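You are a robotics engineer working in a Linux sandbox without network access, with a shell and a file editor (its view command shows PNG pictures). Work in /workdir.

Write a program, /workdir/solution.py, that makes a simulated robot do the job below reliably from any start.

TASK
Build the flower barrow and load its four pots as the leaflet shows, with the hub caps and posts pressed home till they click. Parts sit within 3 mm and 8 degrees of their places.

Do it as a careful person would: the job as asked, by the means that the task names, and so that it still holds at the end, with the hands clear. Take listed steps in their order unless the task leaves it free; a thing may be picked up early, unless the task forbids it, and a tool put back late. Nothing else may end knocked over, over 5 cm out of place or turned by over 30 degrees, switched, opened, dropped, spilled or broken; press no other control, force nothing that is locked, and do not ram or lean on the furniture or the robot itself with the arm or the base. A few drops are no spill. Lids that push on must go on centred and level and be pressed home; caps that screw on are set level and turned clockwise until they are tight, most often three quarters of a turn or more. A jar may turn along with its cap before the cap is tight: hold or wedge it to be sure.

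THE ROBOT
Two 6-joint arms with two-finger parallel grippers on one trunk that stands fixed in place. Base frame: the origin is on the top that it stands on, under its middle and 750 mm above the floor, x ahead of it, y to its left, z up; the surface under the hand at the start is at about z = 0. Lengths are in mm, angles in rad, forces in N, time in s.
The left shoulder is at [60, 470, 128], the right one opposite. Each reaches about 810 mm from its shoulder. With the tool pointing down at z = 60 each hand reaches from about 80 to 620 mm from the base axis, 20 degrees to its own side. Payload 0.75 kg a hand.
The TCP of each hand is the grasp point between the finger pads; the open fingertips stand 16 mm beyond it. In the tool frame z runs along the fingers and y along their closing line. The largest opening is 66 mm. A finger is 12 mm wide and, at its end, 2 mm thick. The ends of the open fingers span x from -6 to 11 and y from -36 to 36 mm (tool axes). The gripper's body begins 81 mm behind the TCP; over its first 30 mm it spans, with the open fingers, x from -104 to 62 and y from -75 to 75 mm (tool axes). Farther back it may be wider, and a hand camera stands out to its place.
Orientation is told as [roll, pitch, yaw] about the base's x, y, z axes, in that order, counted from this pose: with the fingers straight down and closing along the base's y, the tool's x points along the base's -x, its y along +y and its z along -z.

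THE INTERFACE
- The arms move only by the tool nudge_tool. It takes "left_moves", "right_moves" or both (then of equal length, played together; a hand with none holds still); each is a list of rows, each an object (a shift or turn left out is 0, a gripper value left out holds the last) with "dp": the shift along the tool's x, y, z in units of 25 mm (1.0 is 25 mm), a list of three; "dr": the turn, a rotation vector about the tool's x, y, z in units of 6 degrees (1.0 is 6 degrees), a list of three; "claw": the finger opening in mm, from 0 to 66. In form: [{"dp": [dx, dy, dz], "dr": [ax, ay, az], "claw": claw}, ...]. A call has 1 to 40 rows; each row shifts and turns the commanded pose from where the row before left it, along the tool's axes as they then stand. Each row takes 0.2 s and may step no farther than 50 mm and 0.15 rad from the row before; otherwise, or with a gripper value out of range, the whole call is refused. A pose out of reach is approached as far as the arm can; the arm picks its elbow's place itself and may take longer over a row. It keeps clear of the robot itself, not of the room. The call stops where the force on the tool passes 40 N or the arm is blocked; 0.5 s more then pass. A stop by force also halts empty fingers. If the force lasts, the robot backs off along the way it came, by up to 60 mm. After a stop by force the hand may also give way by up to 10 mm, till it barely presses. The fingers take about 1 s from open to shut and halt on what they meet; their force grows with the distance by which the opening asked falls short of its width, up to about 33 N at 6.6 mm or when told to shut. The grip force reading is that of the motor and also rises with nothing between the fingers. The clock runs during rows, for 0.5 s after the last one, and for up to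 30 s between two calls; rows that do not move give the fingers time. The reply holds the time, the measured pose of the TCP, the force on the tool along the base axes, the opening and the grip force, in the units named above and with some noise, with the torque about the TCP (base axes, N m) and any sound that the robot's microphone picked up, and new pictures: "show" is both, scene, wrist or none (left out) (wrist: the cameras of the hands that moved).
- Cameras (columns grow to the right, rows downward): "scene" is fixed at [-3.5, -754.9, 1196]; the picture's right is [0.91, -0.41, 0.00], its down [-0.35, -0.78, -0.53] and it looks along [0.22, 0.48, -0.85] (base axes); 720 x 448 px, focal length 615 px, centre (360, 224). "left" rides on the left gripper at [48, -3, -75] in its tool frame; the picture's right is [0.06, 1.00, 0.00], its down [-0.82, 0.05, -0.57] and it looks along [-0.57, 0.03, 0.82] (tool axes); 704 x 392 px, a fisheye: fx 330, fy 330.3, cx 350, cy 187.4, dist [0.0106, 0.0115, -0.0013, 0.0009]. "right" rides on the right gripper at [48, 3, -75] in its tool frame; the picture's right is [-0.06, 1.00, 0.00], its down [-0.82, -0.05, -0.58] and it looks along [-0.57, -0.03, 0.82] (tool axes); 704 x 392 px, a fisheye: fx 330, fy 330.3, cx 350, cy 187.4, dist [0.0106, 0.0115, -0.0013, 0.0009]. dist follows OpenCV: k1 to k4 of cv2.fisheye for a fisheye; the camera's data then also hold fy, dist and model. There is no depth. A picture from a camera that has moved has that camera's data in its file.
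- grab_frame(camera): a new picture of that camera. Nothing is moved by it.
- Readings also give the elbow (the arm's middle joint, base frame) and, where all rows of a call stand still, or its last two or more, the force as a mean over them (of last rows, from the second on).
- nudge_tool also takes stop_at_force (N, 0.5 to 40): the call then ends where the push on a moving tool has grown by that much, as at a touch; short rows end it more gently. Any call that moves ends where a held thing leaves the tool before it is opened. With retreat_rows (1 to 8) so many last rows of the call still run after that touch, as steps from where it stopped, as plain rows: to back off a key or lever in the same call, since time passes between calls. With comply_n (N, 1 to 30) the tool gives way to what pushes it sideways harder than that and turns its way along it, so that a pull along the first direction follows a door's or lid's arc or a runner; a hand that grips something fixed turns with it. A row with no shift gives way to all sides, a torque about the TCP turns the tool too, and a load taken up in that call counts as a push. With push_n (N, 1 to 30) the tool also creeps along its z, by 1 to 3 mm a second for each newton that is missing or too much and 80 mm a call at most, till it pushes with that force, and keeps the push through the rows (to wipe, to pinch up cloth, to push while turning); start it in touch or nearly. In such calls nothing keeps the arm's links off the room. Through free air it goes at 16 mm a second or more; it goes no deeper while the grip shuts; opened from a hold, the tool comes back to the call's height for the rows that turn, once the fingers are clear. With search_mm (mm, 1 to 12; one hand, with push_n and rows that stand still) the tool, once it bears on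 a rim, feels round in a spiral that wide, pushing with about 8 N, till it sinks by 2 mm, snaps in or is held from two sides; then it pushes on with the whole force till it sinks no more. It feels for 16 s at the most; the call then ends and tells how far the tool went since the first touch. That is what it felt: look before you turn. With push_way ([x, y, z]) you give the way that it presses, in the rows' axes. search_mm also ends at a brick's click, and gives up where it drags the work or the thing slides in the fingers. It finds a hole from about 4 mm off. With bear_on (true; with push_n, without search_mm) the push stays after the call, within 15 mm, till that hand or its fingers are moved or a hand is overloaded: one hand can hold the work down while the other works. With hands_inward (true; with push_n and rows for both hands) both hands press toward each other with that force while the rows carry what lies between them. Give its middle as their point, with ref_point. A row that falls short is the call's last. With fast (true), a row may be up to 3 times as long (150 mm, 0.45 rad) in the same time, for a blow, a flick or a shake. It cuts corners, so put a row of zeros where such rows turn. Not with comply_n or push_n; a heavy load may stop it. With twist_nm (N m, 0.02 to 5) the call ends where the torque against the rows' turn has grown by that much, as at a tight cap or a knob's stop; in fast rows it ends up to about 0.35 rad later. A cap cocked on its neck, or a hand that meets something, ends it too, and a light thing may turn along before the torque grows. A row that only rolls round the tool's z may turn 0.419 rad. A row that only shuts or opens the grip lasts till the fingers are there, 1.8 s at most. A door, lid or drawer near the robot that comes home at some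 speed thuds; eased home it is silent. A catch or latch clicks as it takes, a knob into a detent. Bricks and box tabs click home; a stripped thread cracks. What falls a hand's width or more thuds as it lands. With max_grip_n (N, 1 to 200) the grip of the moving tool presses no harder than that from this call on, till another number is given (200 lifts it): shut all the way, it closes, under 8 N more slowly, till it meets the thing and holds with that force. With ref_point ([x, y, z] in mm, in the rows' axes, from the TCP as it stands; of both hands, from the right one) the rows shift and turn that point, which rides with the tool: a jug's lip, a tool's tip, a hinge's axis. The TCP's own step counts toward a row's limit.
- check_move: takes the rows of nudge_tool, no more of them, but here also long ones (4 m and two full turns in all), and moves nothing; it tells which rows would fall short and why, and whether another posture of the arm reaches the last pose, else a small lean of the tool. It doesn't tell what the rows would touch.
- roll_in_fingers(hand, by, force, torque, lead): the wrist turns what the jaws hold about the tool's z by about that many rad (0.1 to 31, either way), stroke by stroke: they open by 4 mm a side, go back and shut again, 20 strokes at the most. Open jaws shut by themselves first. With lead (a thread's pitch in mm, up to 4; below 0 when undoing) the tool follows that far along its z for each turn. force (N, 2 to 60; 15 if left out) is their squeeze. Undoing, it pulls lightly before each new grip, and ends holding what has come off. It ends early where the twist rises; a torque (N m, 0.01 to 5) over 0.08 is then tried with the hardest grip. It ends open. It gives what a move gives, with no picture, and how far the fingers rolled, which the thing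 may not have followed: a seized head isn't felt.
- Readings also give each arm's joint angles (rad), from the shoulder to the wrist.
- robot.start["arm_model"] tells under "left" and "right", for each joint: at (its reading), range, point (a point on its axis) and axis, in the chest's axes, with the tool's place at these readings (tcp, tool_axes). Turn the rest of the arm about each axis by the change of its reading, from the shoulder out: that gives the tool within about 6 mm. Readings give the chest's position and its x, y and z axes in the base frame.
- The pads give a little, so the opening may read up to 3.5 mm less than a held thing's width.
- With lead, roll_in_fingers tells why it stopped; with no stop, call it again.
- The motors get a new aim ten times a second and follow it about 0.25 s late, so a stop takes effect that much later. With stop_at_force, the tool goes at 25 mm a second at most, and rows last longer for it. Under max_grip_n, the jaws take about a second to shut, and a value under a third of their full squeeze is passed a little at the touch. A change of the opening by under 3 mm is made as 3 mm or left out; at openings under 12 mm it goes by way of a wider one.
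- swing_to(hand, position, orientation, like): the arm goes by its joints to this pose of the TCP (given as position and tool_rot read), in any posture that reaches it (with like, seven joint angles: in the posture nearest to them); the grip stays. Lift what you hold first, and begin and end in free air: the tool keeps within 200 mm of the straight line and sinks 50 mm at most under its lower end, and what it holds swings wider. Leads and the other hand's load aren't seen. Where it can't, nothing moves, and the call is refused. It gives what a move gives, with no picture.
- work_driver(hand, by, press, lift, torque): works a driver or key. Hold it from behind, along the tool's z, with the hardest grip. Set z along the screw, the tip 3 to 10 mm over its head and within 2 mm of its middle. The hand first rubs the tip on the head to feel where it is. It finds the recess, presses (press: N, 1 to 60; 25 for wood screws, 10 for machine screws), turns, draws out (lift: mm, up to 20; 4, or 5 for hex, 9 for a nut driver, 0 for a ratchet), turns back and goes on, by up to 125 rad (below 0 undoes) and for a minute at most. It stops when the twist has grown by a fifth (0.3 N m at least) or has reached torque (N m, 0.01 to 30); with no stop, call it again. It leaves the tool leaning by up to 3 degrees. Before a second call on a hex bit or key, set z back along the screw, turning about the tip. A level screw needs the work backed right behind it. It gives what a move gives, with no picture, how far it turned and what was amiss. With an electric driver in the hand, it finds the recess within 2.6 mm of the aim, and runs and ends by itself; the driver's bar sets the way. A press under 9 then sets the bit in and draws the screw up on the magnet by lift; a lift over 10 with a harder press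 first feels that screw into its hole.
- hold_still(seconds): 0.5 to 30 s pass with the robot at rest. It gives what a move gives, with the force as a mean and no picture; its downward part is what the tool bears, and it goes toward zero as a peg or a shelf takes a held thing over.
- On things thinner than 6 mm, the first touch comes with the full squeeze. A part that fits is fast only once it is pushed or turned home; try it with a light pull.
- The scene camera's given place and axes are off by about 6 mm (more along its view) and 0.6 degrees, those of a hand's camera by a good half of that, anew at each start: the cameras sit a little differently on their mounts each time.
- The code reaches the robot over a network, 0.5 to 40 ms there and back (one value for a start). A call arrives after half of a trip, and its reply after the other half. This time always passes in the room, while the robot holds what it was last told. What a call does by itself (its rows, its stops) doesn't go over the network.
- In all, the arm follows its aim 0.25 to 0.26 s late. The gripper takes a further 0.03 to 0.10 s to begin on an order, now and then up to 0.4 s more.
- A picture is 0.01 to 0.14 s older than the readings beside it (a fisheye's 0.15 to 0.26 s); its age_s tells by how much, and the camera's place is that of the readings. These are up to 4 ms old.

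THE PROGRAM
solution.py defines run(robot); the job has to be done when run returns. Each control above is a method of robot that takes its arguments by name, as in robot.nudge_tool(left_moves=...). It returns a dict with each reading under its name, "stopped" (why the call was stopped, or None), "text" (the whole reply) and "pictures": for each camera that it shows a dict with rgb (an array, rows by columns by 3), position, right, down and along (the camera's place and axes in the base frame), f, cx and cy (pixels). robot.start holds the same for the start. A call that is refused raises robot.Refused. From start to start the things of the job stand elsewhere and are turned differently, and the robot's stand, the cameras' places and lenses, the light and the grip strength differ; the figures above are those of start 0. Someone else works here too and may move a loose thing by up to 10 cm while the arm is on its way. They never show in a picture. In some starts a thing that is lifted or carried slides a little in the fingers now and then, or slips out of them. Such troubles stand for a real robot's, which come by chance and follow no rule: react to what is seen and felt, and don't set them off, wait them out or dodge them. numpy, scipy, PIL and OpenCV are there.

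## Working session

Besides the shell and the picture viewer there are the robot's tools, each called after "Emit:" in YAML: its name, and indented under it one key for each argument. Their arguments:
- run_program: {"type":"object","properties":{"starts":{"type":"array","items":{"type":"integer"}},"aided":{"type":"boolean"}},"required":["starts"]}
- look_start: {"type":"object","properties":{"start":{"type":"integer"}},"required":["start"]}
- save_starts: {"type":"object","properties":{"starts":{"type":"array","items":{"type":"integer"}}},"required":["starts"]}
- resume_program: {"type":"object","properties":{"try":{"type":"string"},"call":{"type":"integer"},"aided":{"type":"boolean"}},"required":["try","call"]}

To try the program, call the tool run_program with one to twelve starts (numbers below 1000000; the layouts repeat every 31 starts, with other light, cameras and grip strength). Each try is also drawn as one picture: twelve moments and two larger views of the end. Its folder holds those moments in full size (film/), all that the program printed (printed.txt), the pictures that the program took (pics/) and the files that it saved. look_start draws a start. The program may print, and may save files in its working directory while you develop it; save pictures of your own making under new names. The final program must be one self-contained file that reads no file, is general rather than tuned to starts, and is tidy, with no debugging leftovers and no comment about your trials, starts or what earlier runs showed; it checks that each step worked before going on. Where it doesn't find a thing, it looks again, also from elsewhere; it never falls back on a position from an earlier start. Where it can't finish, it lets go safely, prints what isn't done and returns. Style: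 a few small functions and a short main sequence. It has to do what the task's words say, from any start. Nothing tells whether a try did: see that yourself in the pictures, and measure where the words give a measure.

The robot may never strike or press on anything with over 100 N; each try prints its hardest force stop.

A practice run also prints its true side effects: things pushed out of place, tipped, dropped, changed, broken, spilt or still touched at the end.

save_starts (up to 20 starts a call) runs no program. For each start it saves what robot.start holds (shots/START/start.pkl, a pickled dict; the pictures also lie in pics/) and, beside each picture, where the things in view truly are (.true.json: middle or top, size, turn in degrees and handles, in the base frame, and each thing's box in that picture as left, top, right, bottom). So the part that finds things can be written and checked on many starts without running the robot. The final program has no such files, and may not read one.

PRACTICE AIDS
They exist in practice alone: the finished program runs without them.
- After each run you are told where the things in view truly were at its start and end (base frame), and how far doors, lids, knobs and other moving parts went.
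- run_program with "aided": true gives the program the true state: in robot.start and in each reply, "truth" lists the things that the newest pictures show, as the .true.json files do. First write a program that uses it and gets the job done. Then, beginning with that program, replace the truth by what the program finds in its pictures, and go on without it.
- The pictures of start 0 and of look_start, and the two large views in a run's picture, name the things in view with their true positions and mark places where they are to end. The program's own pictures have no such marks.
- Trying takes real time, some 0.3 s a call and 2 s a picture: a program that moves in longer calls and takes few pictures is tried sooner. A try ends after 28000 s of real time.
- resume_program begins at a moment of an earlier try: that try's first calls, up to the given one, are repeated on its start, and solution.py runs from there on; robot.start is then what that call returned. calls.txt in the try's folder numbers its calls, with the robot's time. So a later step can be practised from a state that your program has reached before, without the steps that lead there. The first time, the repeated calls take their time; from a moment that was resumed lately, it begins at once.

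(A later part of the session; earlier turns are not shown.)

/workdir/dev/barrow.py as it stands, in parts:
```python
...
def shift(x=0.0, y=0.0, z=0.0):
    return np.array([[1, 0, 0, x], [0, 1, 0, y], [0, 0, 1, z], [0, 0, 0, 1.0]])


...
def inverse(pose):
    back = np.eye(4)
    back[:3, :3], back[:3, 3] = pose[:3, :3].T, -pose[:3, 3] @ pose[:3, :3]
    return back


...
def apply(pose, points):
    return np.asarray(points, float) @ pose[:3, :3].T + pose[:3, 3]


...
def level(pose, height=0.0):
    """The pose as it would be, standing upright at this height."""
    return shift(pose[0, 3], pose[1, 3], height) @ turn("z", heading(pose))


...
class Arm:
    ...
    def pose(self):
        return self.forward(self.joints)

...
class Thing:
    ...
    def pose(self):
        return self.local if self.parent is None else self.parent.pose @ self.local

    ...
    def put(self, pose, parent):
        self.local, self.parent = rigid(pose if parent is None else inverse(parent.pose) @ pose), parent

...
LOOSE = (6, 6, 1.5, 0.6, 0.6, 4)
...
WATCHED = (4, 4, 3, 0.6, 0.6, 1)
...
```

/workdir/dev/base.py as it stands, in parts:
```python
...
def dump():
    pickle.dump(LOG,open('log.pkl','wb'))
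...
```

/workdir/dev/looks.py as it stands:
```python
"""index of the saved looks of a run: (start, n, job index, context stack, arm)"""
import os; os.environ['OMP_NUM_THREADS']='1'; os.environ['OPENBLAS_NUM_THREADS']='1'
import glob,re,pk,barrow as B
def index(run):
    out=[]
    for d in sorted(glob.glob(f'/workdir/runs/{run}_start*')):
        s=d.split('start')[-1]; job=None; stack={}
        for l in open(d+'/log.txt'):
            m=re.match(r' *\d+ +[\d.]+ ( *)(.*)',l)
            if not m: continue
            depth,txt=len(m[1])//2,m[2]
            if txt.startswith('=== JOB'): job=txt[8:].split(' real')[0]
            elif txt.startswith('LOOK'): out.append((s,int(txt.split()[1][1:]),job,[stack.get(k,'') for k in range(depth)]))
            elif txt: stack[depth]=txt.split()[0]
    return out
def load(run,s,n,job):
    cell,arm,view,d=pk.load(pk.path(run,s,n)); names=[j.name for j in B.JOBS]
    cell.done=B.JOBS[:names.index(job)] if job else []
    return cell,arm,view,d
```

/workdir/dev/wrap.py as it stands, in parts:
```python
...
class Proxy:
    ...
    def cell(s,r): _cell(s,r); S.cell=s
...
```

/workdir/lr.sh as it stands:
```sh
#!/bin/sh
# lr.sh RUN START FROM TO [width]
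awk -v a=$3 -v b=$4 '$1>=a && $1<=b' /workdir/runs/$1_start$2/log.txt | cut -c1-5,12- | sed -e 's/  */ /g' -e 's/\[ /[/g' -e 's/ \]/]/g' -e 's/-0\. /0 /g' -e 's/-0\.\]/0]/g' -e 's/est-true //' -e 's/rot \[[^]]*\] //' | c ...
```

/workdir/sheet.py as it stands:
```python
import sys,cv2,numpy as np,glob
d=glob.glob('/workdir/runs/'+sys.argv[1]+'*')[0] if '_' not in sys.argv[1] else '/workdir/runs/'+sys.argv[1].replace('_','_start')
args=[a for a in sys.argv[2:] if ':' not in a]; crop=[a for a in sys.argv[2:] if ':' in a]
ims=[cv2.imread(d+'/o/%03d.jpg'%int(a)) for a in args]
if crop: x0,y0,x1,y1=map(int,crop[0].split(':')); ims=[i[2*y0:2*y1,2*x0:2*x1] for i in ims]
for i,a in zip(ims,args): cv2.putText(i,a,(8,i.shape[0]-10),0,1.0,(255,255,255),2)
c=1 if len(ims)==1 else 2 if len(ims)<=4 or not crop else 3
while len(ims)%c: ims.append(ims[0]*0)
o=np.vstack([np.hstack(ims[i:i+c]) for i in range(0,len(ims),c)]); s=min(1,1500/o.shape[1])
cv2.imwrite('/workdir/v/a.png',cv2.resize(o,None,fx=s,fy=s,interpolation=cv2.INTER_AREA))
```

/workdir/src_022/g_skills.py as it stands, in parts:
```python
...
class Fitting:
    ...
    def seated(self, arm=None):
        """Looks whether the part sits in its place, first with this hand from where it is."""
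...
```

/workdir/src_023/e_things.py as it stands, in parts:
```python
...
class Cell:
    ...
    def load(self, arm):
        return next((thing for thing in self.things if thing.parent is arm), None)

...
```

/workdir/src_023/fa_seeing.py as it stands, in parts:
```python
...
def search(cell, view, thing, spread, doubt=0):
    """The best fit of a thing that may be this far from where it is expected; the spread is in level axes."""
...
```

```bash
cd /workdir; ./lr.sh 023 22 499 515 170 | grep -v "LOOK\|look$"; echo; ./lr.sh 023 15 960 967 170| grep -v "LOOK\|look$"
```

```text
 499 sight_load post 1 q 0.86 n 78 moved [1.8 -0.4 0.6 -0.3 -1.8 0.] [[-8. 1.8 1.6] yaw 31.4 tilt 0.7/1]
 499 search body q 0.76 n 165 moved [-0.1 -0.1 0. 0 -0.1 -0.1] [[-7.7 2.6 0.8] yaw 0.4 tilt 0.2/0]
 499 -> look None offsets [-0.2 0.4 1.2]
 499 -> peck True offsets [-0.2 0.4 1.2]
 499 push_home
 500 PUSH l 18 moved [1.4 -1. -12.3] F [1. -1. 13.]
 500 offsets [2.7 -0.3 -11.] mateF [-1.6 -4.9 14.9]
 501 sight_load post 1 q 0.67 n 52 moved [-2.3 0.4 -1.3 0.4 1.6 0.] [[-8.1 2.2 -12.3] yaw 43.5 tilt 0.2/0]
 501 search body q 0.74 n 151 moved [0.2 0.3 -0.5 -0.1 0 0.2] [[-7.4 2.8 0.3] yaw 0.5 tilt 0.2/0]
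 501 -> look None offsets [-0.2 0.1 -12.2]
 502 !! None heard: snap
 502 PUSH l 23 moved [0.2 -0.9 -28.6] F [0. 2.1 23.5]
 502 offsets [0.9 -0.7 -40.8] mateF [-2.2 -3. 14.1]
 503 sight_load post 1 q 0.65 n 43 moved [-1.2 0.6 -0.6 0.5 0.8 0] [[-9.1 2.5 -40.6] yaw 45.2 tilt 0.8/2]
 503 search body q 0.60 n 104 moved [0.2 -0.3 0 0 -0.2 0.1] [[-7.4 2.6 0.4] yaw 0.7 tilt 0.1/0]
 503 search body q 0.60 n 104 moved [0.1 0.1 0.1 0.1 -0.1 0.] [[-7.3 2.6 0.5] yaw 0.7 tilt 0.1/0]
 503 -> look None offsets [-0.5 0.4 -41.]
 503 -> push_home None offsets [-0.5 0.4 -41.]
 504 relax l moved [0.6 0.1 0.8] F [0.1 1. -2.1] 
 504 withdraw left 17.6
 505 !! None heard: pop
 505 claw l 17.6 -> 17.6 F [0.4 -0.1 0.1]
 506 !! None heard: snap
 506 move l 5 to [121.5 35.3 107.6] err [0.2 -1.2 0.5] F [0.1 0. -1.4] w 17.6 
 507 move l 4 to [121.7 34.2 148.2] err [0.1 -0.8 0.9] F [-0.2 -0.6 -2.5] w 17.6 
 508 relax r moved [0.1 0.1 0.1] F [-1.7 -1. 2.2] 
 508 withdraw right 0
 509 claw r 0 -> 0.0 F [-1.1 0.2 0.9]
 510 move r 5 to [309.3 -82.7 83.1] err [0.9 -1.5 -3.2] F [-0.5 0.7 -2.] w 0.0 
 511 move r 4 to [316.5 -88.7 118.6] err [1.9 -1.7 -2.] F [0.4 0.8 -1.4] w 0.0 
 511 home left
 512 search body q 0.80 n 318 moved [0.2 -0.4 1. 0.3 0.3 0.5] [[-7.3 2.2 1.4] yaw 1.1 tilt 0.4/0]
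 512 search post 1 q 0.84 n 79 moved [-0.3 0.3 1. -0.5 -0.5 0.] [[-8.9 1.8 2.9] yaw 46.1 tilt 0.3/0]
 512 -> home True offsets [0. 0 0]
 513 move r 12 to [246.5 -420. 279.] err [-1.1 0.5 0.2] F [1.6 0.5 1.7] w 0.0 
 514 !! None heard: pop
 514 move l 14 to [246.5 420. 279.] err [-1.3 0.3 1.1] F [2.1 -1.1 1.1] w 17.6 
 514 press_posts
 514 === JOB post 2 real 1266s cpu 41s
 514 do_job post 2
 514 take_hold left post 2 [-1.1 0.6 77.5] 12
 515 claw l 66 -> 65.9 F [1.8 -1.1 1.5]

 960 sight_load post 2 q 0.60 n 48 moved [0.7 -1.2 9.7 -0.6 -0.4 0] [[-0.7 0.4 -25.4] yaw 71.4 tilt 1.2/0]
 960 search body q 0.65 n 225 moved [-0.2 0.2 -0.1 0. 0.2 0.2] [[-1.2 0.7 0.1] yaw -0.3 tilt 0.6/0]
 960 -> look None offsets [0.8 -0.9 -26.2]
 960 -> push_home None offsets [0.8 -0.9 -26.2]
 961 relax l moved [0.2 0.9 0.4] F [-0.4 3.3 -2.6] 
 961 withdraw left 17.5
 962 claw l 17.5 -> 17.7 F [-0.8 1.7 -0.5]
 963 move l 5 to [234.1 -46.8 110.8] err [-0.5 0.7 -3.2] F [-0.9 0.1 -2.4] w 17.7 
 964 move l 4 to [230.9 -41.8 147.] err [-0.4 0.3 -3.1] F [-0.3 -0.5 -3.2] w 17.7 
 964 home left
 965 search body q 0.67 n 289 moved [0.3 -1.5 1.4 0.1 -0.5 -0.6] [[-1.3 2.5 1.7] yaw 0.1 tilt 1.0/0]
 965 search post 2 q 0.88 n 95 moved [0.5 0.1 -1.7 -0.5 0 0] [[-0.3 1.9 1.4] yaw 71.1 tilt 1.2/0]
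 965 -> home True offsets [0. 0 0.]
 965 press_posts
 965 === JOB awning real 2134s cpu 76s
 965 do_job awning
 966 !! None heard: pop
 966 move l 16 to [246.5 420. 279.] err [-1.1 -2.2 3.3] F [2.2 -0.6 1.7] w 17.7 
 966 take_hold right awning [7.7 0. 17.6] 59
 967 claw r 66 -> 66.0 F [0.7 0.6 0.7]
```

```bash
cd /workdir; ./lr.sh 023 7 541 582 170 | grep -v "LOOK\|look$\|-> look"
```

```text
 541 move l 3 to [217. -23.9 205.2] err [0.4 0.4 -2.6] F [1.6 -7. 1.5] w 2.7 
 542 move l 1 to [217. -23.9 201.7] err [-0.4 -0.5 -0.2] F [1.9 -6.6 1.5] w 2.7 
 543 move l 1 to [217. -23.9 198.7] err [0.2 0.2 -0.6] F [1.1 -7. 2.3] w 2.7 
 544 sight_load sign q 0.84 n 78 moved [0 0.2 0 0.4 0. 0.1] [[-0.2 0.3 2.] yaw -0.4 tilt 0.7/1]
 544 search awning q 0.90 n 148 moved [0.5 0.2 -0.2 0 -0.1 0.1] [[-1. 1.1 -0.3] yaw -0.3 tilt 0.2/0]
 545 move l 1 to [216.5 -23.8 196.5] err [-0.2 -0.6 0.8] F [-0.6 4. -2.4] w 2.7 
 546 move l 5 to [216.5 -23.8 192.] err [0.2 0.8 -5.2] F [-0.2 -0.4 5.9] w 2.7 push [0 0 -4.]
 546 offsets [0.4 -1. 1.9] [0.4 -1. 1.8] mateF [1.3 0.4 0.5]
 547 !! None heard: pop
 547 sight_load sign q 0.87 n 81 moved [0 0.1 0 0.2 0. 0.1] [[-0.9 0. 1.5] yaw -0.1 tilt 0.4/2]
 547 search awning q 0.86 n 139 moved [0.7 -1.2 -0.1 0 0. 0] [[-1. 0.5 -0.4] yaw -0.3 tilt 0.2/0]
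 547 -> peck True offsets [-0.3 0.4 2.] [-0.3 0.3 1.9]
 547 push_home
 548 PUSH l 4 moved [0. 0. 0.] F [0.4 -1.1 5.8]
 548 offsets [-0.3 0.4 2.] [-0.3 0.3 1.9] mateF [2.3 0.6 1.]
 549 sight_load sign q 0.86 n 79 moved [0 0. 0 0 0. 0] [[-0.8 0. 1.5] yaw -0.1 tilt 0.4/2]
 549 search awning q 0.90 n 147 moved [-0.2 0. 0.1 0 0 0.] [[-0.9 0.4 -0.3] yaw -0.3 tilt 0.2/0]
 550 PUSH l 7 moved [0.1 -0.5 -0.1] F [0.3 -2.8 13.1]
 550 offsets [-0.6 0.8 1.7] [-0.6 0.7 1.7] mateF [0.9 -0.1 0.6]
 551 sight_load sign q 0.90 n 84 moved [0 0. 0 0.1 0. 0.] [[-0.8 -0.6 1.4] yaw -0.2 tilt 0.2/1]
 551 search awning q 0.91 n 146 moved [-0.3 0.4 -0.1 0 -0.1 0.1] [[-0.8 0.9 -0.4] yaw -0.3 tilt 0.2/0]
 552 PUSH l 10 moved [0.1 -0.1 0.1] F [0.8 -2.9 13.7]
 552 offsets [-0.3 0.5 1.9] [-0.3 0.4 1.9] mateF [1.3 0.4 0.1]
 553 sight_load sign q 0.90 n 83 moved [0 0. 0 0 0. 0] [[-0.7 0.3 1.5] yaw -0.2 tilt 0.2/1]
 553 search awning q 0.89 n 145 moved [0. -0.1 0.2 0 0 0.] [[-0.7 0.9 -0.3] yaw -0.2 tilt 0.2/0]
 553 -> push_home None offsets [-0.3 0.5 1.8] [-0.3 0.5 1.7]
 554 relax l moved [-0.2 0.3 0.8] F [-0.4 1.6 -2.2] 
 554 withdraw left 9.7
 555 claw l 9.7 -> 9.6 F [0.1 2.3 -0.9]
 556 move l 5 to [213.8 -22.3 213.3] err [-1. -0.2 0.5] F [-0.7 6.3 -2.5] w 9.6 
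 557 move l 4 to [208.1 -20.6 253.3] err [-0.4 0.4 0.1] F [-0.7 5.5 -2.7] w 9.6 
 557 home left
 558 search awning q 0.82 n 224 moved [0.1 -0.1 0.1 0. 0.1 -0.1] [[-0.8 1.1 -0.2] yaw -0.3 tilt 0.1/0]
 558 search sign q 0.95 n 86 moved [0.3 -0.4 -2. -0.1 0.8 0.1] [[-1.2 0.3 0.4] yaw -0.2 tilt 0.8/0]
 558 -> home True offsets [0. 0. 0.] [0 0 0.]
 558 press_posts
 560 move l 21 to [246.5 420. 279.] err [-2.1 1.3 1.7] F [1.9 -0.8 1.6] w 9.6 
 560 steady right [-55. 0.5 188.] 28
 561 claw r 66 -> 65.4 F [0.5 -2. -0.1]
 562 move r 12 to [256.5 -63. 249.2] err [0.9 -0.8 -2.] F [-1. -2.6 -2.9] w 65.4 
 563 search body q 0.75 n 268 moved [-0.1 0.6 -0.1 0.1 0.1 0.2] [[-1.3 0 0.1] yaw -0.1 tilt 0.3/0]
 564 claw r 0 -> 0.0 F [-0.4 -0.8 0.8]
 565 move r 6 to [263.4 -50.5 184.8] err [-0.4 -1.2 -0.9] F [0.1 0.3 2.1] w 0.0 
 566 move r 3 to [263.4 -50.5 176.8] err [0.2 0. 1.6] F [0.2 0.1 4.] w 0.0 
 567 PUSH r 28 moved [3.1 6.1 -0.2] F [-0.9 -3.6 31.]
 568 relax r moved [-0.2 -0.2 1.3] F [-0.9 -2.5 5.9] 
 568 withdraw right 0
 569 claw r 0 -> 0.0 F [-0.5 -1.9 -0.5]
 570 move r 5 to [263.7 -49.3 203.6] err [0.3 0.3 -5.9] F [-0.1 0.4 -1.8] w 0.0 
 571 move r 4 to [259.5 -56.7 235.9] err [0.1 0.2 -4.3] F [0.9 0.3 -1.7] w 0.0 
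 571 steady right [87.7 0.3 188.] 28
 572 claw r 66 -> 65.4 F [0.7 1.7 -0.9]
 573 move r 5 to [143.4 7.6 249.] err [-0.8 -0.1 -0.7] F [-0.5 -4.1 -3.] w 65.4 
 574 search body q 0.90 n 121 moved [-0.4 -1. 0.4 0 0.1 0.2] [[-0.6 0.6 0.4] yaw 0.0 tilt 0.3/0]
 575 claw r 0 -> 0.0 F [0.6 -1.8 0.8]
 576 move r 6 to [140.1 21.8 184.7] err [0.8 0.5 0.5] F [1.3 0.8 1.4] w 0.0 
 577 move r 3 to [140.1 21.8 176.7] err [0.8 1.6 2.] F [1.2 3.3 7.8] w 0.0 
 578 !! None heard: snap, pop
 578 PUSH r 28 moved [0.7 4.1 -0.8] F [1.8 -2.6 30.7]
 579 relax r moved [0.4 0.1 0.9] F [0.6 -1.8 4.8] 
 579 withdraw right 0
 580 claw r 0 -> 0.0 F [0.4 0.7 0.4]
 581 move r 5 to [143.3 21.8 202.7] err [0.3 0. -2.6] F [0.2 -0.1 -2.7] w 0.0 
 582 move r 4 to [145.1 12.6 238.1] err [0.6 0.6 -2.3] F [-0.3 0.9 -2.4] w 0.0 
```

```bash
cd /workdir/dev; cat > t20.py <<'E'
import pickle,glob,sys,re,numpy as np
run,s,c0=sys.argv[1],sys.argv[2],int(sys.argv[3])
d=f'/workdir/runs/{run}_start{s}'
ev=[(int(l.split()[0]),0,l.split('heard:')[1].strip()) for l in open(d+'/log.txt') if 'heard' in l]
ev+=[(int(l.split()[0]),0,' '.join(l.split()[2:5])[:14]) for l in open(d+'/log.txt') if re.search('PUSH|claw|JOB',l)]
for f in sorted(glob.glob(d+'/o/*.pkl')):
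    x=pickle.load(open(f,'rb')); T=x['truth']; b=[t for t in T if 'barrow body' in t['name']]
    if not b: continue
    b=b[0]; a=np.radians(b['yaw']); R=np.array([[np.cos(a),np.sin(a),0],[-np.sin(a),np.cos(a),0],[0,0,1]]); o=''
    for t in sorted(T,key=lambda t:(t['name'],R[0]@t['centre'])):
        if 'awning' in t['name']:
            p=R@(np.array(t['centre'])-b['centre'])+[21,0,27]
            if abs(p[1])<30: o+=' %s(%.0f,%.0f,%.0f t%d %d-%d)'%(t['name'][-4],*p,t['tilt'],*t['foot_top_z'])
    ev.append((x['call'],1,o+' bt%d'%b['tilt']))
last=None
for c,k,t in sorted(ev):
    if c>=c0 and t!=last: print(('\n' if k else '')+str(c),t,end=' | ')
    if k: last=t
print()
E
python t20.py 023 7 480 | cut -c1-260; echo; python t20.py 023 5 606 | cut -c1-260;  echo; python t20.py 023 22 495 | cut -c1-260
```

```text
484 PUSH l 7 | 
485  p(-108,-1,108 t0 46-170) p(107,2,109 t2 46-171) bt0 | 486 PUSH l 18 | 486 snap | 
487  p(-108,-1,108 t0 46-170) p(107,1,108 t2 45-170) bt0 | 489 claw l 17.5 | 492 === JOB awning | 
492  p(-108,1,108 t0 46-170) p(107,0,108 t0 46-170) bt0 | 495 claw r 66 | 500 claw r 0 | 
506  p(-108,1,108 t0 46-170) p(107,0,108 t0 46-170) n(-2,2,214 t1 201-227) bt0 | 
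511  p(-108,1,108 t0 46-170) p(107,0,108 t0 46-170) n(0,-0,175 t0 163-187) bt0 | 
512  p(-108,1,108 t0 46-170) p(107,0,108 t0 46-170) n(0,-0,176 t0 164-188) bt0 | 
515  p(-108,1,108 t0 46-170) p(107,0,108 t0 46-170) n(-0,1,166 t1 153-178) bt0 | 
516  p(-108,1,108 t0 46-170) p(107,0,108 t0 46-170) n(-0,1,165 t1 152-178) bt0 | 517 PUSH r 4 | 
518  p(-108,1,108 t0 46-170) p(107,0,108 t0 46-170) n(-0,1,160 t1 148-172) bt0 | 521 claw r 65.2 | 524 === JOB sign | 
524  p(-108,1,108 t0 46-170) p(107,0,108 t0 46-170) n(-1,1,160 t0 148-171) bt0 | 526 claw l 66 | 529 claw l 18 | 532 claw l 0 | 547 pop | 
547  p(-108,1,108 t0 46-170) p(108,-1,108 t0 46-170) n(0,-0,160 t0 148-171) bt0 | 548 PUSH l 4 | 550 PUSH l 7 | 
551  p(-108,1,108 t0 46-170) p(107,0,108 t0 46-170) n(-0,1,160 t0 148-171) bt0 | 552 PUSH l 10 | 555 claw l 9.7 | 561 claw r 66 | 564 claw r 0 | 567 PUSH r 28 | 569 claw r 0 | 572 claw r 66 | 
574  p(-108,0,108 t0 46-170) p(107,0,109 t0 47-171) n(-0,1,160 t0 148-172) bt0 | 575 claw r 0 | 578 PUSH r 28 | 578 snap, pop | 580 claw r 0 | 


606  p(-108,0,108 t0 46-170) p(108,1,108 t0 46-170) n(1,1,176 t0 164-187) bt0 | 
610  p(-108,-1,108 t0 46-170) p(108,-0,108 t0 46-170) n(0,-1,166 t0 154-178) bt0 | 
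611  p(-108,-1,108 t0 46-170) p(108,-0,108 t0 46-170) n(0,-1,165 t0 154-177) bt0 | 612 PUSH r 4 | 612 pop, pop | 
613  p(-108,-2,108 t1 46-170) p(109,-1,108 t1 45-170) n(1,-2,160 t0 148-171) bt0 | 615 snap, snap | 616 claw r 65.4 | 619 === JOB sign | 
619  p(-108,0,108 t0 46-170) p(107,-0,108 t0 46-170) n(0,-0,160 t0 148-171) bt0 | 621 claw r 66 | 624 claw r 18 | 627 claw r 0 | 
641  p(-108,0,108 t0 46-170) p(107,-0,108 t0 46-170) n(-1,-1,160 t0 148-171) bt0 | 642 PUSH r 4 | 642 pop, pop | 643 snap | 
643  p(-108,-1,108 t0 46-170) p(107,-0,108 t0 46-170) n(-1,-1,160 t0 148-171) bt0 | 645 claw r 9.6 | 
648  p(-108,0,108 t0 46-170) p(107,-0,108 t0 46-170) n(-1,-1,160 t0 148-171) bt0 | 650 claw l 66 | 653 claw l 0 | 657 PUSH l 28 | 657 pop, snap | 659 claw l 0 | 659 pop | 663 claw r 66 | 
666  p(-109,1,108 t0 46-170) p(107,1,109 t0 47-171) n(-1,0,160 t0 148-172) bt0 | 667 claw r 0 | 670 PUSH r 28 | 670 snap | 672 claw r 0 | 


495  p(-107,-1,121 t0 59-183) bt0 | 498 PUSH l 7 | 
499  p(-109,0,109 t1 47-171) bt0 | 500 PUSH l 18 | 
501  p(-108,-0,109 t0 46-171) bt0 | 502 PUSH l 23 | 502 snap | 
503  p(-106,-0,108 t2 45-170) bt0 | 505 claw l 17.6 | 505 pop | 506 snap | 509 claw r 0 | 
512  p(-107,-1,108 t0 46-170) bt0 | 514 === JOB post | 514 pop | 515 claw l 66 | 
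517  p(-108,-0,109 t0 47-171) bt0 | 518 claw l 30 | 521 claw l 0 | 
525  p(-108,-0,109 t0 47-171) p(109,3,151 t1 88-213) bt0 | 
529  p(-108,-0,109 t0 47-171) p(108,2,120 t1 57-182) bt0 | 535 PUSH l 7 | 
536  p(-107,-1,109 t0 47-171) p(106,2,109 t3 46-171) bt0 | 537 PUSH l 18 | 
538  p(-107,-1,109 t0 47-171) p(108,0,109 t1 46-171) bt0 | 539 PUSH l 23 | 539 snap | 
540  p(-107,-1,109 t0 47-171) p(108,-0,108 t0 46-170) bt0 | 542 claw l 17.6 | 545 === JOB awning | 
545  p(-110,-1,109 t1 47-172) p(108,0,108 t0 46-170) bt0 | 547 claw r 66 | 552 claw r 0 | 
557  p(-110,-1,109 t1 47-172) p(108,0,108 t0 46-170) n(-3,-0,211 t0 199-223) bt0 | 
562  p(-110,-1,109 t1 47-172) p(108,0,108 t0 46-170) n(-0,1,176 t0 164-188) bt0 | 566 pop | 567 snap | 
567  p(-108,-0,109 t1 47-171) p(108,0,108 t0 46-170) n(-0,-1,163 t1 151-175) bt0 | 
568  p(-108,-0,109 t1 47-171) p(108,0,108 t0 46-170) n(-0,-1,162 t1 150-174) bt0 | 569 PUSH r 4 | 
570  p(-108,-0,109 t1 47-171) p(108,-0,108 t0 46-170) n(-0,-1,160 t1 148-173) bt0 | 573 claw r 65.4 | 576 === JOB sign | 
576  p(-108,-0,109 t0 47-171) p(108,-0,108 t0 46-170) n(-0,-1,160 t0 148-172) bt0 | 578 claw l 66 | 581 claw l 18 | 584 claw l 0 | 
602  p(-109,1,109 t1 47-171) p(108,-0,108 t0 46-170) n(-1,-0,160 t0 148-172) bt0 | 603 PUSH l 4 | 
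604  p(-108,1,109 t1 47-171) p(108,-0,108 t0 46-170) n(0,0,160 t0 148-172) bt0 | 605 PUSH l 7 | 605 pop | 
606  p(-108,1,109 t1 47-171) p(108,-0,108 t0 46-170) n(0,0,160 t0 148-173) bt0 | 607 PUSH l 10 | 
608  p(-107,0,109 t1 47-171) p(108,-0,108 t0 46-170) n(1,-0,160 t0 148-172) bt0 | 610 claw l 9.9 | 
613  p(-107,0,109 t0 47-171) p(108,-0,108 t0 46-170) n(1,-0,160 t0 148-172) bt0 | 616 claw r 66 | 619 claw r 0 | 622 PUSH r 28 | 622 snap | 624 claw r 0 | 
```

```bash
cd /workdir; python dev/t20.py 023 18 520 | cut -c1-200 | head -40; ./lr.sh 023 18 515 545 170 | grep -E "search|sight_load|-> peck|push \[|heard|approach"
```

```text
520  p(-108,1,108 t0 46-170) p(108,-1,108 t0 46-170) n(1,-1,177 t0 165-189) bt0 | 
527  p(-108,1,108 t0 46-170) p(108,-0,108 t0 46-170) n(-1,2,169 t1 156-181) bt0 | 
528  p(-108,1,108 t0 46-170) p(108,-0,108 t0 46-170) n(-1,2,168 t1 156-181) bt0 | 529 pop | 530 snap | 
534  p(-108,1,108 t0 46-170) p(108,-0,108 t0 46-170) n(-2,0,178 t2 164-192) bt0 | 
535  p(-108,1,108 t0 46-170) p(108,-0,108 t0 46-170) n(-3,0,178 t2 164-192) bt0 | 540 pop | 
541  p(-108,2,108 t0 46-170) p(108,-0,108 t0 46-170) n(-3,1,170 t1 157-183) bt0 | 
542  p(-108,2,108 t0 46-170) p(108,-0,108 t0 46-170) n(-2,1,170 t1 157-183) bt0 | 543 pop | 544 snap | 
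548  p(-108,1,108 t0 46-170) p(108,-0,108 t0 46-170) n(-2,1,177 t2 162-193) bt0 | 
552  p(-108,1,108 t0 46-170) p(108,-0,108 t0 46-170) n(-3,0,171 t2 158-183) bt0 | 
559  p(-108,1,108 t0 46-170) p(108,-0,108 t0 46-170) n(-2,2,178 t3 161-194) bt0 | 
562  p(-108,2,108 t0 46-170) p(107,-0,108 t1 46-170) n(-3,3,169 t2 154-183) bt0 | 
563  p(-108,2,108 t0 46-170) p(107,-0,108 t1 46-170) n(-3,3,168 t2 153-183) bt0 | 
568  p(-108,1,108 t0 46-170) p(108,-0,108 t0 46-170) n(-2,2,219 t3 203-236) bt0 | 
573  p(-108,1,108 t0 46-170) p(108,-0,108 t0 46-170) n(-5,2,179 t3 163-196) bt0 | 
578  p(-108,2,108 t0 46-170) p(108,-0,108 t0 46-170) n(-4,3,170 t2 158-183) bt0 | 
585  p(-108,1,108 t0 46-170) p(108,-0,108 t0 46-170) n(-4,3,179 t3 161-197) bt0 | 
586  p(-108,1,108 t0 46-170) p(108,-0,108 t0 46-170) n(-4,3,180 t3 162-198) bt0 | 
590  p(-108,2,108 t0 46-170) p(108,-0,108 t0 46-170) n(-5,2,171 t2 158-183) bt0 | 
597  p(-108,1,108 t0 46-170) p(108,-0,108 t0 46-170) n(-5,3,178 t4 159-197) bt0 | 
601  p(-108,1,108 t0 46-170) p(108,-0,108 t0 46-170) n(-8,3,170 t3 157-183) bt0 | 
608  p(-108,1,108 t0 46-170) p(108,-0,108 t0 46-170) n(-7,3,179 t4 159-199) bt0 | 
609  p(-108,1,108 t0 46-170) p(108,-0,108 t0 46-170) n(-7,3,179 t4 160-199) bt0 | 
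612  p(-108,2,108 t0 46-170) p(108,-0,108 t0 46-170) n(-6,4,170 t3 157-184) bt0 | 
613  p(-108,1,108 t0 46-170) p(108,-0,108 t0 46-170) n(-6,4,170 t3 157-184) bt0 | 619 claw l 66 | 621 claw r 0 | 
625  p(-108,2,108 t0 46-170) p(108,-0,108 t0 46-170) bt0 | 628 === JOB awning | 
633  p(-108,2,108 t0 46-170) p(108,-0,108 t0 46-170) n(0,0,212 t0 200-224) bt0 | 
638  p(-108,2,108 t0 46-170) p(108,-0,108 t0 46-170) n(1,-2,173 t1 161-185) bt0 | 
639  p(-108,2,108 t0 46-170) p(108,-0,108 t0 46-170) n(1,-1,173 t1 161-186) bt0 | 
645  p(-108,1,108 t0 46-170) p(108,-0,108 t0 46-170) n(0,1,161 t0 149-174) bt0 | 647 PUSH r 4 | 
648  p(-108,1,108 t0 46-170) p(108,-1,108 t0 46-170) n(-1,1,160 t0 148-171) bt0 | 
649  p(-108,1,108 t0 46-170) p(108,-0,108 t0 46-170) n(-1,1,160 t0 148-171) bt0 | 651 claw r 65.4 | 656 claw r 66 | 659 claw r 0 | 662 PUSH r 28 | 663 pop | 664 claw r 0 | 664 snap | 
669  p(-108,1,108 t0 46-170) p(109,-1,109 t0 47-171) n(0,0,160 t0 148-172) bt0 | 670 claw l 0 | 674 PUSH l 28 | 674 pop, snap | 676 claw l 0 | 678 === JOB sign | 679 claw l 66 | 
681  p(-108,1,109 t0 47-171) p(109,0,108 t0 46-170) n(0,1,160 t0 148-172) bt0 | 682 claw l 18 | 685 claw l 0 | 
703  p(-108,-0,109 t1 47-171) p(109,0,108 t0 46-170) n(0,0,160 t0 148-173) bt0 | 704 PUSH l 4 | 704 pop | 
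705  p(-108,1,109 t1 47-171) p(108,-0,108 t1 46-170) n(0,1,160 t1 148-173) bt0 | 707 claw l 10.0 | 
710  p(-108,1,109 t0 47-171) p(109,0,108 t0 46-170) n(0,0,160 t0 148-172) bt0 | 711 claw l 66 | 714 claw l 0 | 717 PUSH l 28 | 717 snap | 719 claw l 0 | 719 pop | 722 claw l 66 | 
724  p(-107,-1,108 t0 46-170) p(109,1,109 t0 47-171) n(0,-0,160 t0 148-172) bt0 | 725 claw l 0 | 728 PUSH l 28 | 728 snap | 730 claw l 0 | 
 515 sight_load awning q 0.87 n 414 moved [0.2 0 -0.2 0.1 -0.2 0.1] [[4.9 -4.4 1.5] yaw 0.4 tilt 0.4/1]
 516 search awning q 0.74 n 234 moved [1.8 -0.3 -1.1 0.4 0.6 0.2] [[3.1 -4.5 0.4] yaw 0.6 tilt 0.9/1]
 516 search body q 0.75 n 470 moved [0.5 0.8 0.4 -0.3 0 0.3] [[4. -2.6 0.4] yaw -0.3 tilt 0.3/0]
 516 -> approach None offsets [1.1 -4.2 50.5] [1.1 -4. 52.2]
 520 sight_load awning q 0.86 n 402 moved [0. 0 0. -0.1 0. 0.] [[4.7 -4.8 0.9] yaw 0.5 tilt 1.0/0]
 521 search awning q 0.80 n 340 moved [1.1 -0.9 -1.4 0.3 0.7 0.] [[3.7 -3.6 -0.3] yaw 0.6 tilt 0.5/0]
 521 search body q 0.78 n 445 moved [-0.4 -0.5 -0.3 -0.2 0.3 0.] [[4.6 -1.3 1.4] yaw -0.5 tilt 1.0/0]
 526 move r 5 to [233.5 1.7 168.3] err [0 -1.4 -1.1] F [-0.5 2. 4.4] w 58.4 push [0 0.1 -3.5]
 527 sight_load awning q 0.88 n 414 moved [-0.2 0. 0. 0. 0.9 0] [[5. -4.5 0.8] yaw 0.5 tilt 1.1/1]
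 528 search awning q 0.82 n 360 moved [1.5 -1.1 -1.2 0.2 0.7 -0.1] [[3.6 -3. 0.3] yaw 0.5 tilt 1.0/1]
 528 search body q 0.76 n 429 moved [-0.2 -1.1 -0.6 -0.2 0.3 -0.3] [[4.3 -0.2 2.3] yaw -0.8 tilt 1.7/0]
 529 !! None heard: pop
 530 !! None heard: snap
 530 -> peck False offsets [0.6 1.3 17.6] [0.7 0.5 23.]
 534 sight_load awning q 0.86 n 409 moved [0 0. 0. 0. 0. 0] [[5.6 -5. 1.] yaw 0.3 tilt 2.2/2]
 535 search awning q 0.79 n 346 moved [1.9 -0.5 -1.4 0.2 0.6 0] [[2.8 -4. -0.2] yaw 0.3 tilt 1.7/2]
 535 search body q 0.76 n 435 moved [-0.1 -0.6 -0.8 0 0.5 -0.2] [[4.1 -0.1 2.9] yaw -0.9 tilt 2.0/0]
 540 !! None heard: pop
 540 move r 5 to [235. 0.9 169.5] err [0. -1.1 -1.3] F [-0.8 0.2 5.1] w 58.4 push [-0.1 0.1 -3.5]
 541 sight_load awning q 0.89 n 416 moved [-0.3 0. 0. 0.1 1.5 0] [[4.6 -5. 1.1] yaw 0.0 tilt 1.6/1]
 542 search awning q 0.83 n 348 moved [1.7 -0.5 -1.2 0.2 0.6 0.] [[3.8 -4. -0.1] yaw 0.0 tilt 1.5/1]
 542 search body q 0.75 n 421 moved [0.6 -0.4 -1.1 -0.2 0.4 -0.2] [[3.8 0.3 3.3] yaw -1.0 tilt 2.4/0]
 543 !! None heard: pop
 544 !! None heard: snap
 544 -> peck False offsets [-0.2 2. 14.9] [-0.1 1.2 21.6]
```

```bash
cd /workdir; ./lr.sh 023 9 485 530 170 | grep -E "search|sight_load|-> peck|push \[|heard|approach|PUSH|steady|LOOK"; echo ...; ./lr.sh 023 9 616 626 170 | grep -E "search|sight_load|-> peck|push \[|heard|approach|PUSH|steady|LOOK|TROU"
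```

```text
 485 LOOK #104 right
 485 search body q 0.75 n 380 moved [-0.4 -0.7 -0.1 -0.1 0.2 0.] [[5.1 -0.1 0.2] yaw -0.1 tilt 0.4/0]
 490 LOOK #105 right
 490 search block q 0.99 n 72 moved [0. 0.3 0.8 0.2 -0.3 -0.3] [[6. -1.3 0.8] yaw -0.6 tilt 0.4/0]
 490 search post 1 q 0.94 n 103 moved [1.9 -0.6 0.3 0.3 0 0.] [[6.8 0.3 1.1] yaw -60.6 tilt 0.1/0]
 497 steady left [115.1 0. 68.6] 14
 501 LOOK #106 left
 501 search body q 0.72 n 140 moved [2.6 0 -3.5 -0.6 -2.1 0.2] [[3.8 0.8 -2.5] yaw 0.1 tilt 2.3/0]
 505 PUSH l 14 moved [0.8 -2.8 -2.4] F [-1.1 4.2 18.4]
 505 approach
 507 LOOK #107 right
 507 sight_load post 1 q 0.88 n 70 moved [-3.8 -0.1 0.4 0 1.2 0] [[3.9 -0.7 1.2] yaw -71.9 tilt 1.8/1]
 507 search body q 0.84 n 97 moved [-2.6 1.2 -0.8 -0.1 0.1 -0.2] [[3. 1. -0.8] yaw -1.1 tilt 0.1/0]
 507 -> approach None offsets [-3.2 -5.7 53.7]
 511 LOOK #108 right
 511 sight_load post 1 q 0.94 n 75 moved [-1. 0. 0 0. 0.3 0.] [[4.6 -1.7 0.9] yaw -71.9 tilt 0.3/1]
 511 search body q 0.79 n 101 moved [-0.4 0. 0.3 -0.1 0. 0.1] [[3.3 0.6 -0.5] yaw -1.0 tilt 0.2/0]
 512 move r 5 to [287.6 -109.5 126.5] err [0.1 1.4 3.4] F [-0.3 -0.3 14.6] w 10.5 push [0. 0 -7.]
 513 move r 6 to [288.6 -108.5 126.5] err [0.4 1.2 3.2] F [-4.5 -5.7 8.8] w 10.5 push [0. 0 -7.]
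 514 move r 6 to [287.6 -109.5 126.5] err [0.3 1.3 3.] F [-1.8 -4. 9.4] w 10.5 push [0. 0 -7.]
 515 PUSH r 7 moved [0.2 0.3 0.] F [-2.8 -3.6 7.2]
 516 LOOK #109 right
 516 sight_load post 1 q 0.90 n 74 moved [-0.7 0.4 0.5 0.4 0.5 0.1] [[5.1 -1.8 1.2] yaw -73.5 tilt 0.4/1]
 516 search body q 0.82 n 99 moved [-0.2 -0.7 0.4 -0.2 0 0.] [[3.8 0.9 -0.1] yaw -1.0 tilt 0.4/0]
 518 -> peck False offsets [0.2 -0.4 12.4]
 522 LOOK #110 right
 522 sight_load post 1 q 0.88 n 70 moved [0.1 -0.1 0. -0.1 0.2 0] [[4.9 -1.9 0.6] yaw -73.2 tilt 0.6/1]
 522 search body q 0.83 n 102 moved [-0.2 -0.2 -0.1 -0.2 0 0] [[4.1 0.9 -0.3] yaw -1.0 tilt 0.5/0]
 524 move r 5 to [288.3 -110.1 126.1] err [0. 0.6 3.2] F [2. -0.9 13.4] w 10.5 push [0. 0. -7.]
 525 move r 6 to [289.3 -109.1 126.1] err [0.5 1. 3.] F [-4.4 -6. 9.2] w 10.5 push [0. 0. -7.]
 526 move r 6 to [288.3 -110.1 126.1] err [0.2 1.3 2.9] F [-2.3 -3.7 9.5] w 10.5 push [0. 0. -7.]
 527 PUSH r 7 moved [0.2 0.3 0.] F [-2.5 -3.3 8.1]
 528 LOOK #111 right
 528 sight_load post 1 q 0.89 n 71 moved [-1.2 0.4 0.3 0.3 1. 0.1] [[4.7 -1.2 1.1] yaw -73.5 tilt 0.8/1]
 528 search body q 0.85 n 107 moved [-0.4 -0.4 0.1 -0.1 0.1 0.] [[4.5 0.9 -0.2] yaw -1.0 tilt 0.6/0]
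 530 -> peck False offsets [-1.6 -1.5 13.2]
...
 616 LOOK #126 left
 616 search body q 0.74 n 431 moved [-1.1 -0.2 0.7 -0.1 -0.2 0.1] [[4.2 -0.4 0.4] yaw -0.1 tilt 0.3/0]
 617 steady left [108.5 0 71.] 14
 619 LOOK #127 left
 619 search body q 0.68 n 290 moved [-0.5 0.3 0.7 0.1 0.2 0.1] [[4.3 -0.9 1.] yaw 0.0 tilt 0.2/0]
 623 PUSH l 14 moved [1.3 -3.4 -2.8] F [-1.8 4.6 18.9]
 623 approach
 625 LOOK #128 right
 625 sight_load post 1 q 0.86 n 65 moved [-1.9 -3.3 0.1 -2. 1.2 0] [[4.8 -1.3 1.9] yaw 44.6 tilt 1.7/2]
 625 search body q 0.00 n 0 moved [0. 0. 0. 0. 0. 0] [[3.4 2.2 0.] yaw -1.0 tilt 0.0/0]
 625 TROUBLE the body isn't where it was
```

```bash
cd /workdir/dev; cat > t21.py <<'E'
import looks,wrap,numpy as np,sys,pickle
from barrow import *
from multiprocessing import Pool
def one(e):
    s,n,job,st=e; cell,arm,view,d=looks.load('023',s,n,job); b=cell['body']; p=cell['awning']
    ta=[x for x in d['truth'] if 'striped' in x['name']]; tb=[x for x in d['truth'] if 'barrow body' in x['name']]
    if not ta or not tb or ta[0]['centre'][2]!=160 or p.parent is arm: return
    if p.parent is b: p.put(p.pose,None)
    b.local=level(b.local); out='%2s %3d eye %s'%(s,n,apply(inverse(b.pose),view.pose[:3,3]).round()); E=[]
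    fb=search(cell,view,b,LOOSE,16)
    for spread in (WATCHED,(4,4,3,0.2,0.2,0.3)):
        fp=search(cell,view,p,spread,8)
        off=apply(inverse(fb.pose@shift(z=148.1))@fp.pose,p.kind.pegs)-p.kind.pegs
        out+=' | q %.2f %.2f %s %s'%(fp.quality,fb.quality,*off); E.append(off)
    return out+' btilt %.1f'%np.degrees(np.arccos(fb.pose[2,2])),E,e
L=[e for e in looks.index('023') if e[2]=='awning' and ('watch' in e[3] or 'home' in e[3])]
with Pool(2) as p: R=[r for r in p.map(one,L) if r]
seen=set()
for r in R:
    if r[2][0] not in seen or 'home' in r[2][3]: print(r[0]); seen.add(r[2][0])
print(np.sqrt((np.array([r[1] for r in R])**2).mean((0,2))))
pickle.dump([r[2] for r in R],open('/tmp/seated.pkl','wb'))
E
timeout 500 python t21.py | cut -c1-200 | head -40
```

```text
 1 124 eye [-127.  185.  435.] | q 0.93 0.63 [ 0.3 -0.3 -0.5] [ 0.3 -1.  -0.8] | q 0.93 0.63 [ 0.3 -0.5 -0.7] [ 0.3 -1.  -0.8] btilt 0.1
 1 125 eye [-128.  184.  435.] | q 0.92 0.61 [-0.1 -0.1  0.1] [-0.1 -1.1 -1.3] | q 0.92 0.61 [-0.2 -0.3  0. ] [-0.2 -0.9 -0.9] btilt 0.4
 1 126 eye [ 21. -94. 335.] | q 0.81 0.63 [ 0.3 -0.6  0.2] [ 0.3 -0.2  0.1] | q 0.81 0.63 [ 0.2 -0.6  0.4] [ 0.2 -0.1 -0.1] btilt 0.2
13 127 eye [ 29. 250. 396.] | q 0.64 0.58 [ 0.2 -1.2  0.6] [ 0.2 -1.7  0.9] | q 0.64 0.58 [ 0.3 -1.4  0.4] [ 0.3 -1.6  1. ] btilt 0.1
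13 130 eye [ 29. 251. 396.] | q 0.74 0.59 [ 0.5 -0.8  0.5] [ 0.5 -0.9  1. ] | q 0.73 0.59 [ 0.5 -0.9  0.3] [ 0.5 -0.9  1. ] btilt 0.3
15 197 eye [ -41. -221.  375.] | q 0.83 0.66 [0.7 1.  2.2] [0.7 0.6 0.1] | q 0.83 0.66 [0.7 1.1 2.1] [0.7 0.4 0.3] btilt 0.2
15 202 eye [ -42. -219.  374.] | q 0.86 0.65 [-0.5 -0.3  1.9] [-0.5 -0.4  0.1] | q 0.86 0.65 [-0.5 -0.2  1.8] [-0.5 -0.5  0.3] btilt 0.2
17 118 eye [-92. 228. 417.] | q 0.88 0.67 [-0.5 -0.3  0.8] [-0.5 -1.3 -0.8] | q 0.89 0.67 [-0.5 -0.4  0.8] [-0.5 -1.2 -0.7] btilt 0.2
17 119 eye [-93. 227. 417.] | q 0.86 0.67 [-0.7 -0.4  0.7] [-0.6 -1.6 -1.2] | q 0.86 0.67 [-0.7 -0.6  0.6] [-0.7 -1.5 -1. ] btilt 0.2
18 159 eye [ -10. -303.  367.] | q 0.83 0.74 [0.  1.1 0.4] [0.  1.8 0.1] | q 0.83 0.74 [-0.1  1.   0.7] [-0.1  2.  -0.1] btilt 0.1
18 160 eye [ -10. -303.  367.] | q 0.86 0.74 [-0.4  0.8  0.7] [-0.4  2.1 -0.3] | q 0.86 0.74 [-0.5  0.7  0.9] [-0.5  2.2 -0.5] btilt 0.2
 2 120 eye [  63. -217.  427.] | q 0.81 0.60 [0.1 0.3 1.5] [0.1 0.9 1.1] | q 0.81 0.60 [0.1 0.1 1.8] [0.1 0.9 0.9] btilt 0.3
 2 123 eye [  63. -216.  427.] | q 0.76 0.58 [0.2 0.  1.6] [0.2 0.8 0.7] | q 0.76 0.58 [ 0.2 -0.   1.8] [0.2 0.8 0.6] btilt 0.2
22 128 eye [-81. 245. 385.] | q 0.76 0.67 [-0.6  0.9  0.5] [-0.6 -2.2  0.5] | q 0.77 0.67 [-0.6  0.7  0.3] [-0.6 -1.5  1.2] btilt 0.1
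22 129 eye [-83. 244. 385.] | q 0.79 0.64 [-0.8  0.8  0.7] [-0.8 -0.7  0.7] | q 0.80 0.64 [-0.8  0.8  0.5] [-0.8 -0.3  1.2] btilt 0.2
24 158 eye [ 66. 256. 419.] | q 0.80 0.68 [ 0.1 -0.6 -0.2] [0.1 0.1 0.3] | q 0.80 0.68 [ 0.1 -0.5 -0.1] [0.1 0.1 0.3] btilt 0.0
24 159 eye [ 66. 255. 419.] | q 0.80 0.68 [ 0.1 -1.  -0.3] [ 0.1 -0.1  0.4] | q 0.79 0.68 [ 0.1 -1.  -0.3] [ 0.1 -0.1  0.4] btilt 0.1
 5 134 eye [-13. 211. 425.] | q 0.82 0.71 [ 0.  -2.7  0.4] [ 0. -2.  1.] | q 0.82 0.71 [ 0.  -2.6  0.5] [ 0.  -2.1  1. ] btilt 0.3
 5 135 eye [-13. 210. 425.] | q 0.82 0.69 [-0.1 -0.8  0.2] [-0.1 -0.7  0.5] | q 0.82 0.69 [-0.1 -0.9  0.2] [-0.1 -0.5  1.1] btilt 0.3
 7 117 eye [ -29. -245.  391.] | q 0.70 0.69 [-0.6  0.2  0.7] [-0.6  1.7 -0.3] | q 0.70 0.69 [-0.5  0.3  0.6] [-0.5  1.5 -0.1] btilt 0.4
 7 118 eye [ -30. -245.  390.] | q 0.71 0.72 [-0.2  0.5  0.4] [-0.2  1.2  0. ] | q 0.70 0.72 [-0.2  0.7  0.4] [-0.2  1.2  0.2] btilt 0.3
 9 167 eye [ 113. -226.  414.] | q 0.86 0.70 [-0.1  1.   0.1] [-0.   1.2  1.2] | q 0.85 0.70 [0.  0.6 0.6] [0.  1.2 1.2] btilt 0.3
 9 168 eye [ 113. -226.  413.] | q 0.86 0.71 [ 0.4  0.9 -0.2] [0.4 0.4 0.4] | q 0.86 0.71 [0.4 0.6 0.2] [0.4 0.4 0.3] btilt 0.1
[[0.4 1.  0.8]
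 [0.4 1.  0.9]]
```

```bash
cd /workdir; python sheet.py 023_9 108 109 111 128; ./lr.sh 023 9 516 640 170 | grep -E "\-> peck|push \[|approach|TROU" | cut -c1-120 | head -44; python dev/t20.py 023 9 505 | head -24 | cut -c1-100
```

```text
 518 -> peck False offsets [0.2 -0.4 12.4]
 524 move r 5 to [288.3 -110.1 126.1] err [0. 0.6 3.2] F [2. -0.9 13.4] w 10.5 push [0. 0. -7.]
 525 move r 6 to [289.3 -109.1 126.1] err [0.5 1. 3.] F [-4.4 -6. 9.2] w 10.5 push [0. 0. -7.]
 526 move r 6 to [288.3 -110.1 126.1] err [0.2 1.3 2.9] F [-2.3 -3.7 9.5] w 10.5 push [0. 0. -7.]
 530 -> peck False offsets [-1.6 -1.5 13.2]
 536 move r 5 to [288.4 -110.3 125.9] err [0.3 1.5 3.2] F [0.5 -1.3 16.] w 10.5 push [0.1 0. -7.]
 537 move r 6 to [289.4 -109.4 126.] err [-0.2 1. 3.] F [-4. -6. 8.9] w 10.5 push [0.1 0. -7.]
 538 move r 6 to [288.4 -110.3 125.9] err [-0.3 1. 2.9] F [-3.1 -3.6 7.9] w 10.5 push [0.1 0. -7.]
 542 -> peck False offsets [-1.3 -0.1 14.5]
 548 move r 5 to [288.8 -110.1 125.2] err [0.8 -0.1 3.3] F [2.7 -1.8 13.3] w 10.5 push [0.1 0.1 -7.]
 549 move r 6 to [289.8 -109.2 125.2] err [0.8 0.8 3.3] F [-3.7 -5.4 10.5] w 10.5 push [0.1 0.1 -7.]
 550 move r 6 to [288.8 -110.1 125.2] err [1. 1.6 3.] F [-3.7 -4.1 11.1] w 10.5 push [0.1 0.1 -7.]
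 554 -> peck False offsets [-2.6 0. 13.2]
 554 approach
 556 -> approach None offsets [-0.6 -0.2 51.3]
 561 move r 5 to [288.6 -108.8 124.9] err [-0.1 0.2 3.4] F [1.2 -1.6 15.] w 10.5 push [0. 0. -7.]
 562 move r 6 to [289.6 -107.9 124.9] err [0.2 1. 3.1] F [-4.2 -6.4 11.] w 10.5 push [0. 0. -7.]
 563 move r 6 to [288.6 -108.8 124.9] err [0. 1. 3.2] F [-3.1 -4.3 9.2] w 10.5 push [0. 0. -7.]
 567 -> peck False offsets [-0.8 1. 13.2]
 573 move r 5 to [289.8 -109.5 124.2] err [-0.2 0.8 3.7] F [1.8 -0.4 14.5] w 10.5 push [0. 0. -7.]
 574 move r 6 to [290.8 -108.5 124.2] err [-0.5 0.7 3.4] F [-3.6 -5.3 9.3] w 10.5 push [0. 0. -7.]
 575 move r 6 to [289.8 -109.5 124.2] err [-0.3 1.1 3.5] F [-2.9 -4.2 11.] w 10.5 push [0. 0. -7.]
 579 -> peck False offsets [0.2 0.8 12.9]
 584 move r 5 to [289.6 -109.4 124.2] err [0.5 0.4 3.5] F [1.5 -1.7 11.7] w 10.5 push [0. 0. -7.]
 585 move r 6 to [290.6 -108.4 124.2] err [-0.2 0.6 3.2] F [-3.5 -6.1 10.1] w 10.5 push [0. 0. -7.]
 586 move r 6 to [289.6 -109.4 124.2] err [0.3 1.4 3.1] F [-3.7 -4.5 9.6] w 10.5 push [0. 0. -7.]
 590 -> peck False offsets [0 0 12.1]
 596 move r 5 to [290. -109.7 123.7] err [0.6 1. 3.5] F [2.5 -0.1 14.1] w 10.5 push [0. 0. -7.]
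 597 move r 6 to [291. -108.7 123.7] err [0. 0.4 3.4] F [-1.9 -4. 9.4] w 10.5 push [0. 0. -7.]
 598 move r 6 to [290. -109.7 123.7] err [0.4 1.4 3.4] F [-1.2 -3.4 9.] w 10.5 push [0. 0. -7.]
 602 -> peck False offsets [-0.6 2.1 13.2]
 604 TROUBLE the post 1 didn't go in
 623 approach
 625 TROUBLE the body isn't where it was
505 PUSH l 14 | 
507  p(-108,-3,160 t1 98-223) n(-287,25,12 t0 0-23) bt0 | 
511  p(-105,1,118 t1 56-180) n(-287,25,12 t0 0-23) bt0 | 515 PUSH r 7 | 
516  p(-104,1,116 t1 54-179) n(-287,25,12 t0 0-23) bt0 | 
522  p(-106,2,120 t1 57-182) n(-287,25,12 t0 0-23) bt0 | 527 PUSH r 7 | 
528  p(-106,1,116 t1 54-179) n(-287,25,12 t0 0-23) bt0 | 
534  p(-106,3,119 t2 57-182) n(-287,25,12 t0 0-23) bt0 | 539 PUSH r 7 | 
540  p(-106,1,116 t1 54-179) n(-287,25,12 t0 0-23) bt0 | 
546  p(-106,1,120 t2 57-182) n(-287,25,12 t0 0-23) bt0 | 551 PUSH r 7 | 
552  p(-106,-0,116 t1 54-179) n(-287,25,12 t0 0-23) bt0 | 
556  p(-106,1,158 t3 95-220) n(-287,25,12 t0 0-23) bt0 | 
560  p(-106,1,119 t3 56-181) n(-287,25,12 t0 0-23) bt0 | 564 PUSH r 7 | 
565  p(-105,-0,116 t2 54-179) n(-287,25,12 t0 0-23) bt0 | 
571  p(-107,-1,121 t3 58-183) n(-287,25,12 t0 0-23) bt0 | 576 PUSH r 7 | 
577  p(-106,-1,116 t2 54-179) n(-287,25,12 t0 0-23) bt0 | 
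583  p(-107,1,117 t3 55-180) n(-287,25,12 t0 0-23) bt0 | 587 PUSH r 7 | 
588  p(-105,-0,116 t2 54-179) n(-287,26,12 t0 0-23) bt0 | 
594  p(-107,1,119 t2 57-182) n(-287,26,12 t0 0-23) bt0 | 599 PUSH r 7 | 
600  p(-106,-0,116 t1 54-179) n(-287,26,12 t0 0-23) bt0 | 607 claw l 66 | 609 claw r 0 | 
614  n(-287,26,12 t0 0-23) bt0 | 616 === JOB post | 620 claw l 0 | 623 PUSH l 14 | 
625  p(-104,1,156 t2 94-219) bt0 | 628 claw l 66 | 630 claw r 0 | 
634  bt0 | 637 === JOB post | 643 claw l 0 | 646 PUSH l 14 | 
648  p(-106,3,158 t1 95-220) n(-283,29,12 t0 0-23) bt0 | 651 claw l 66 | 653 claw r 0 | 
658  n(-283,29,12 t0 0-23) bt0 | 662 === JOB post | 666 claw l 0 | 669 PUSH l 14 | 
```

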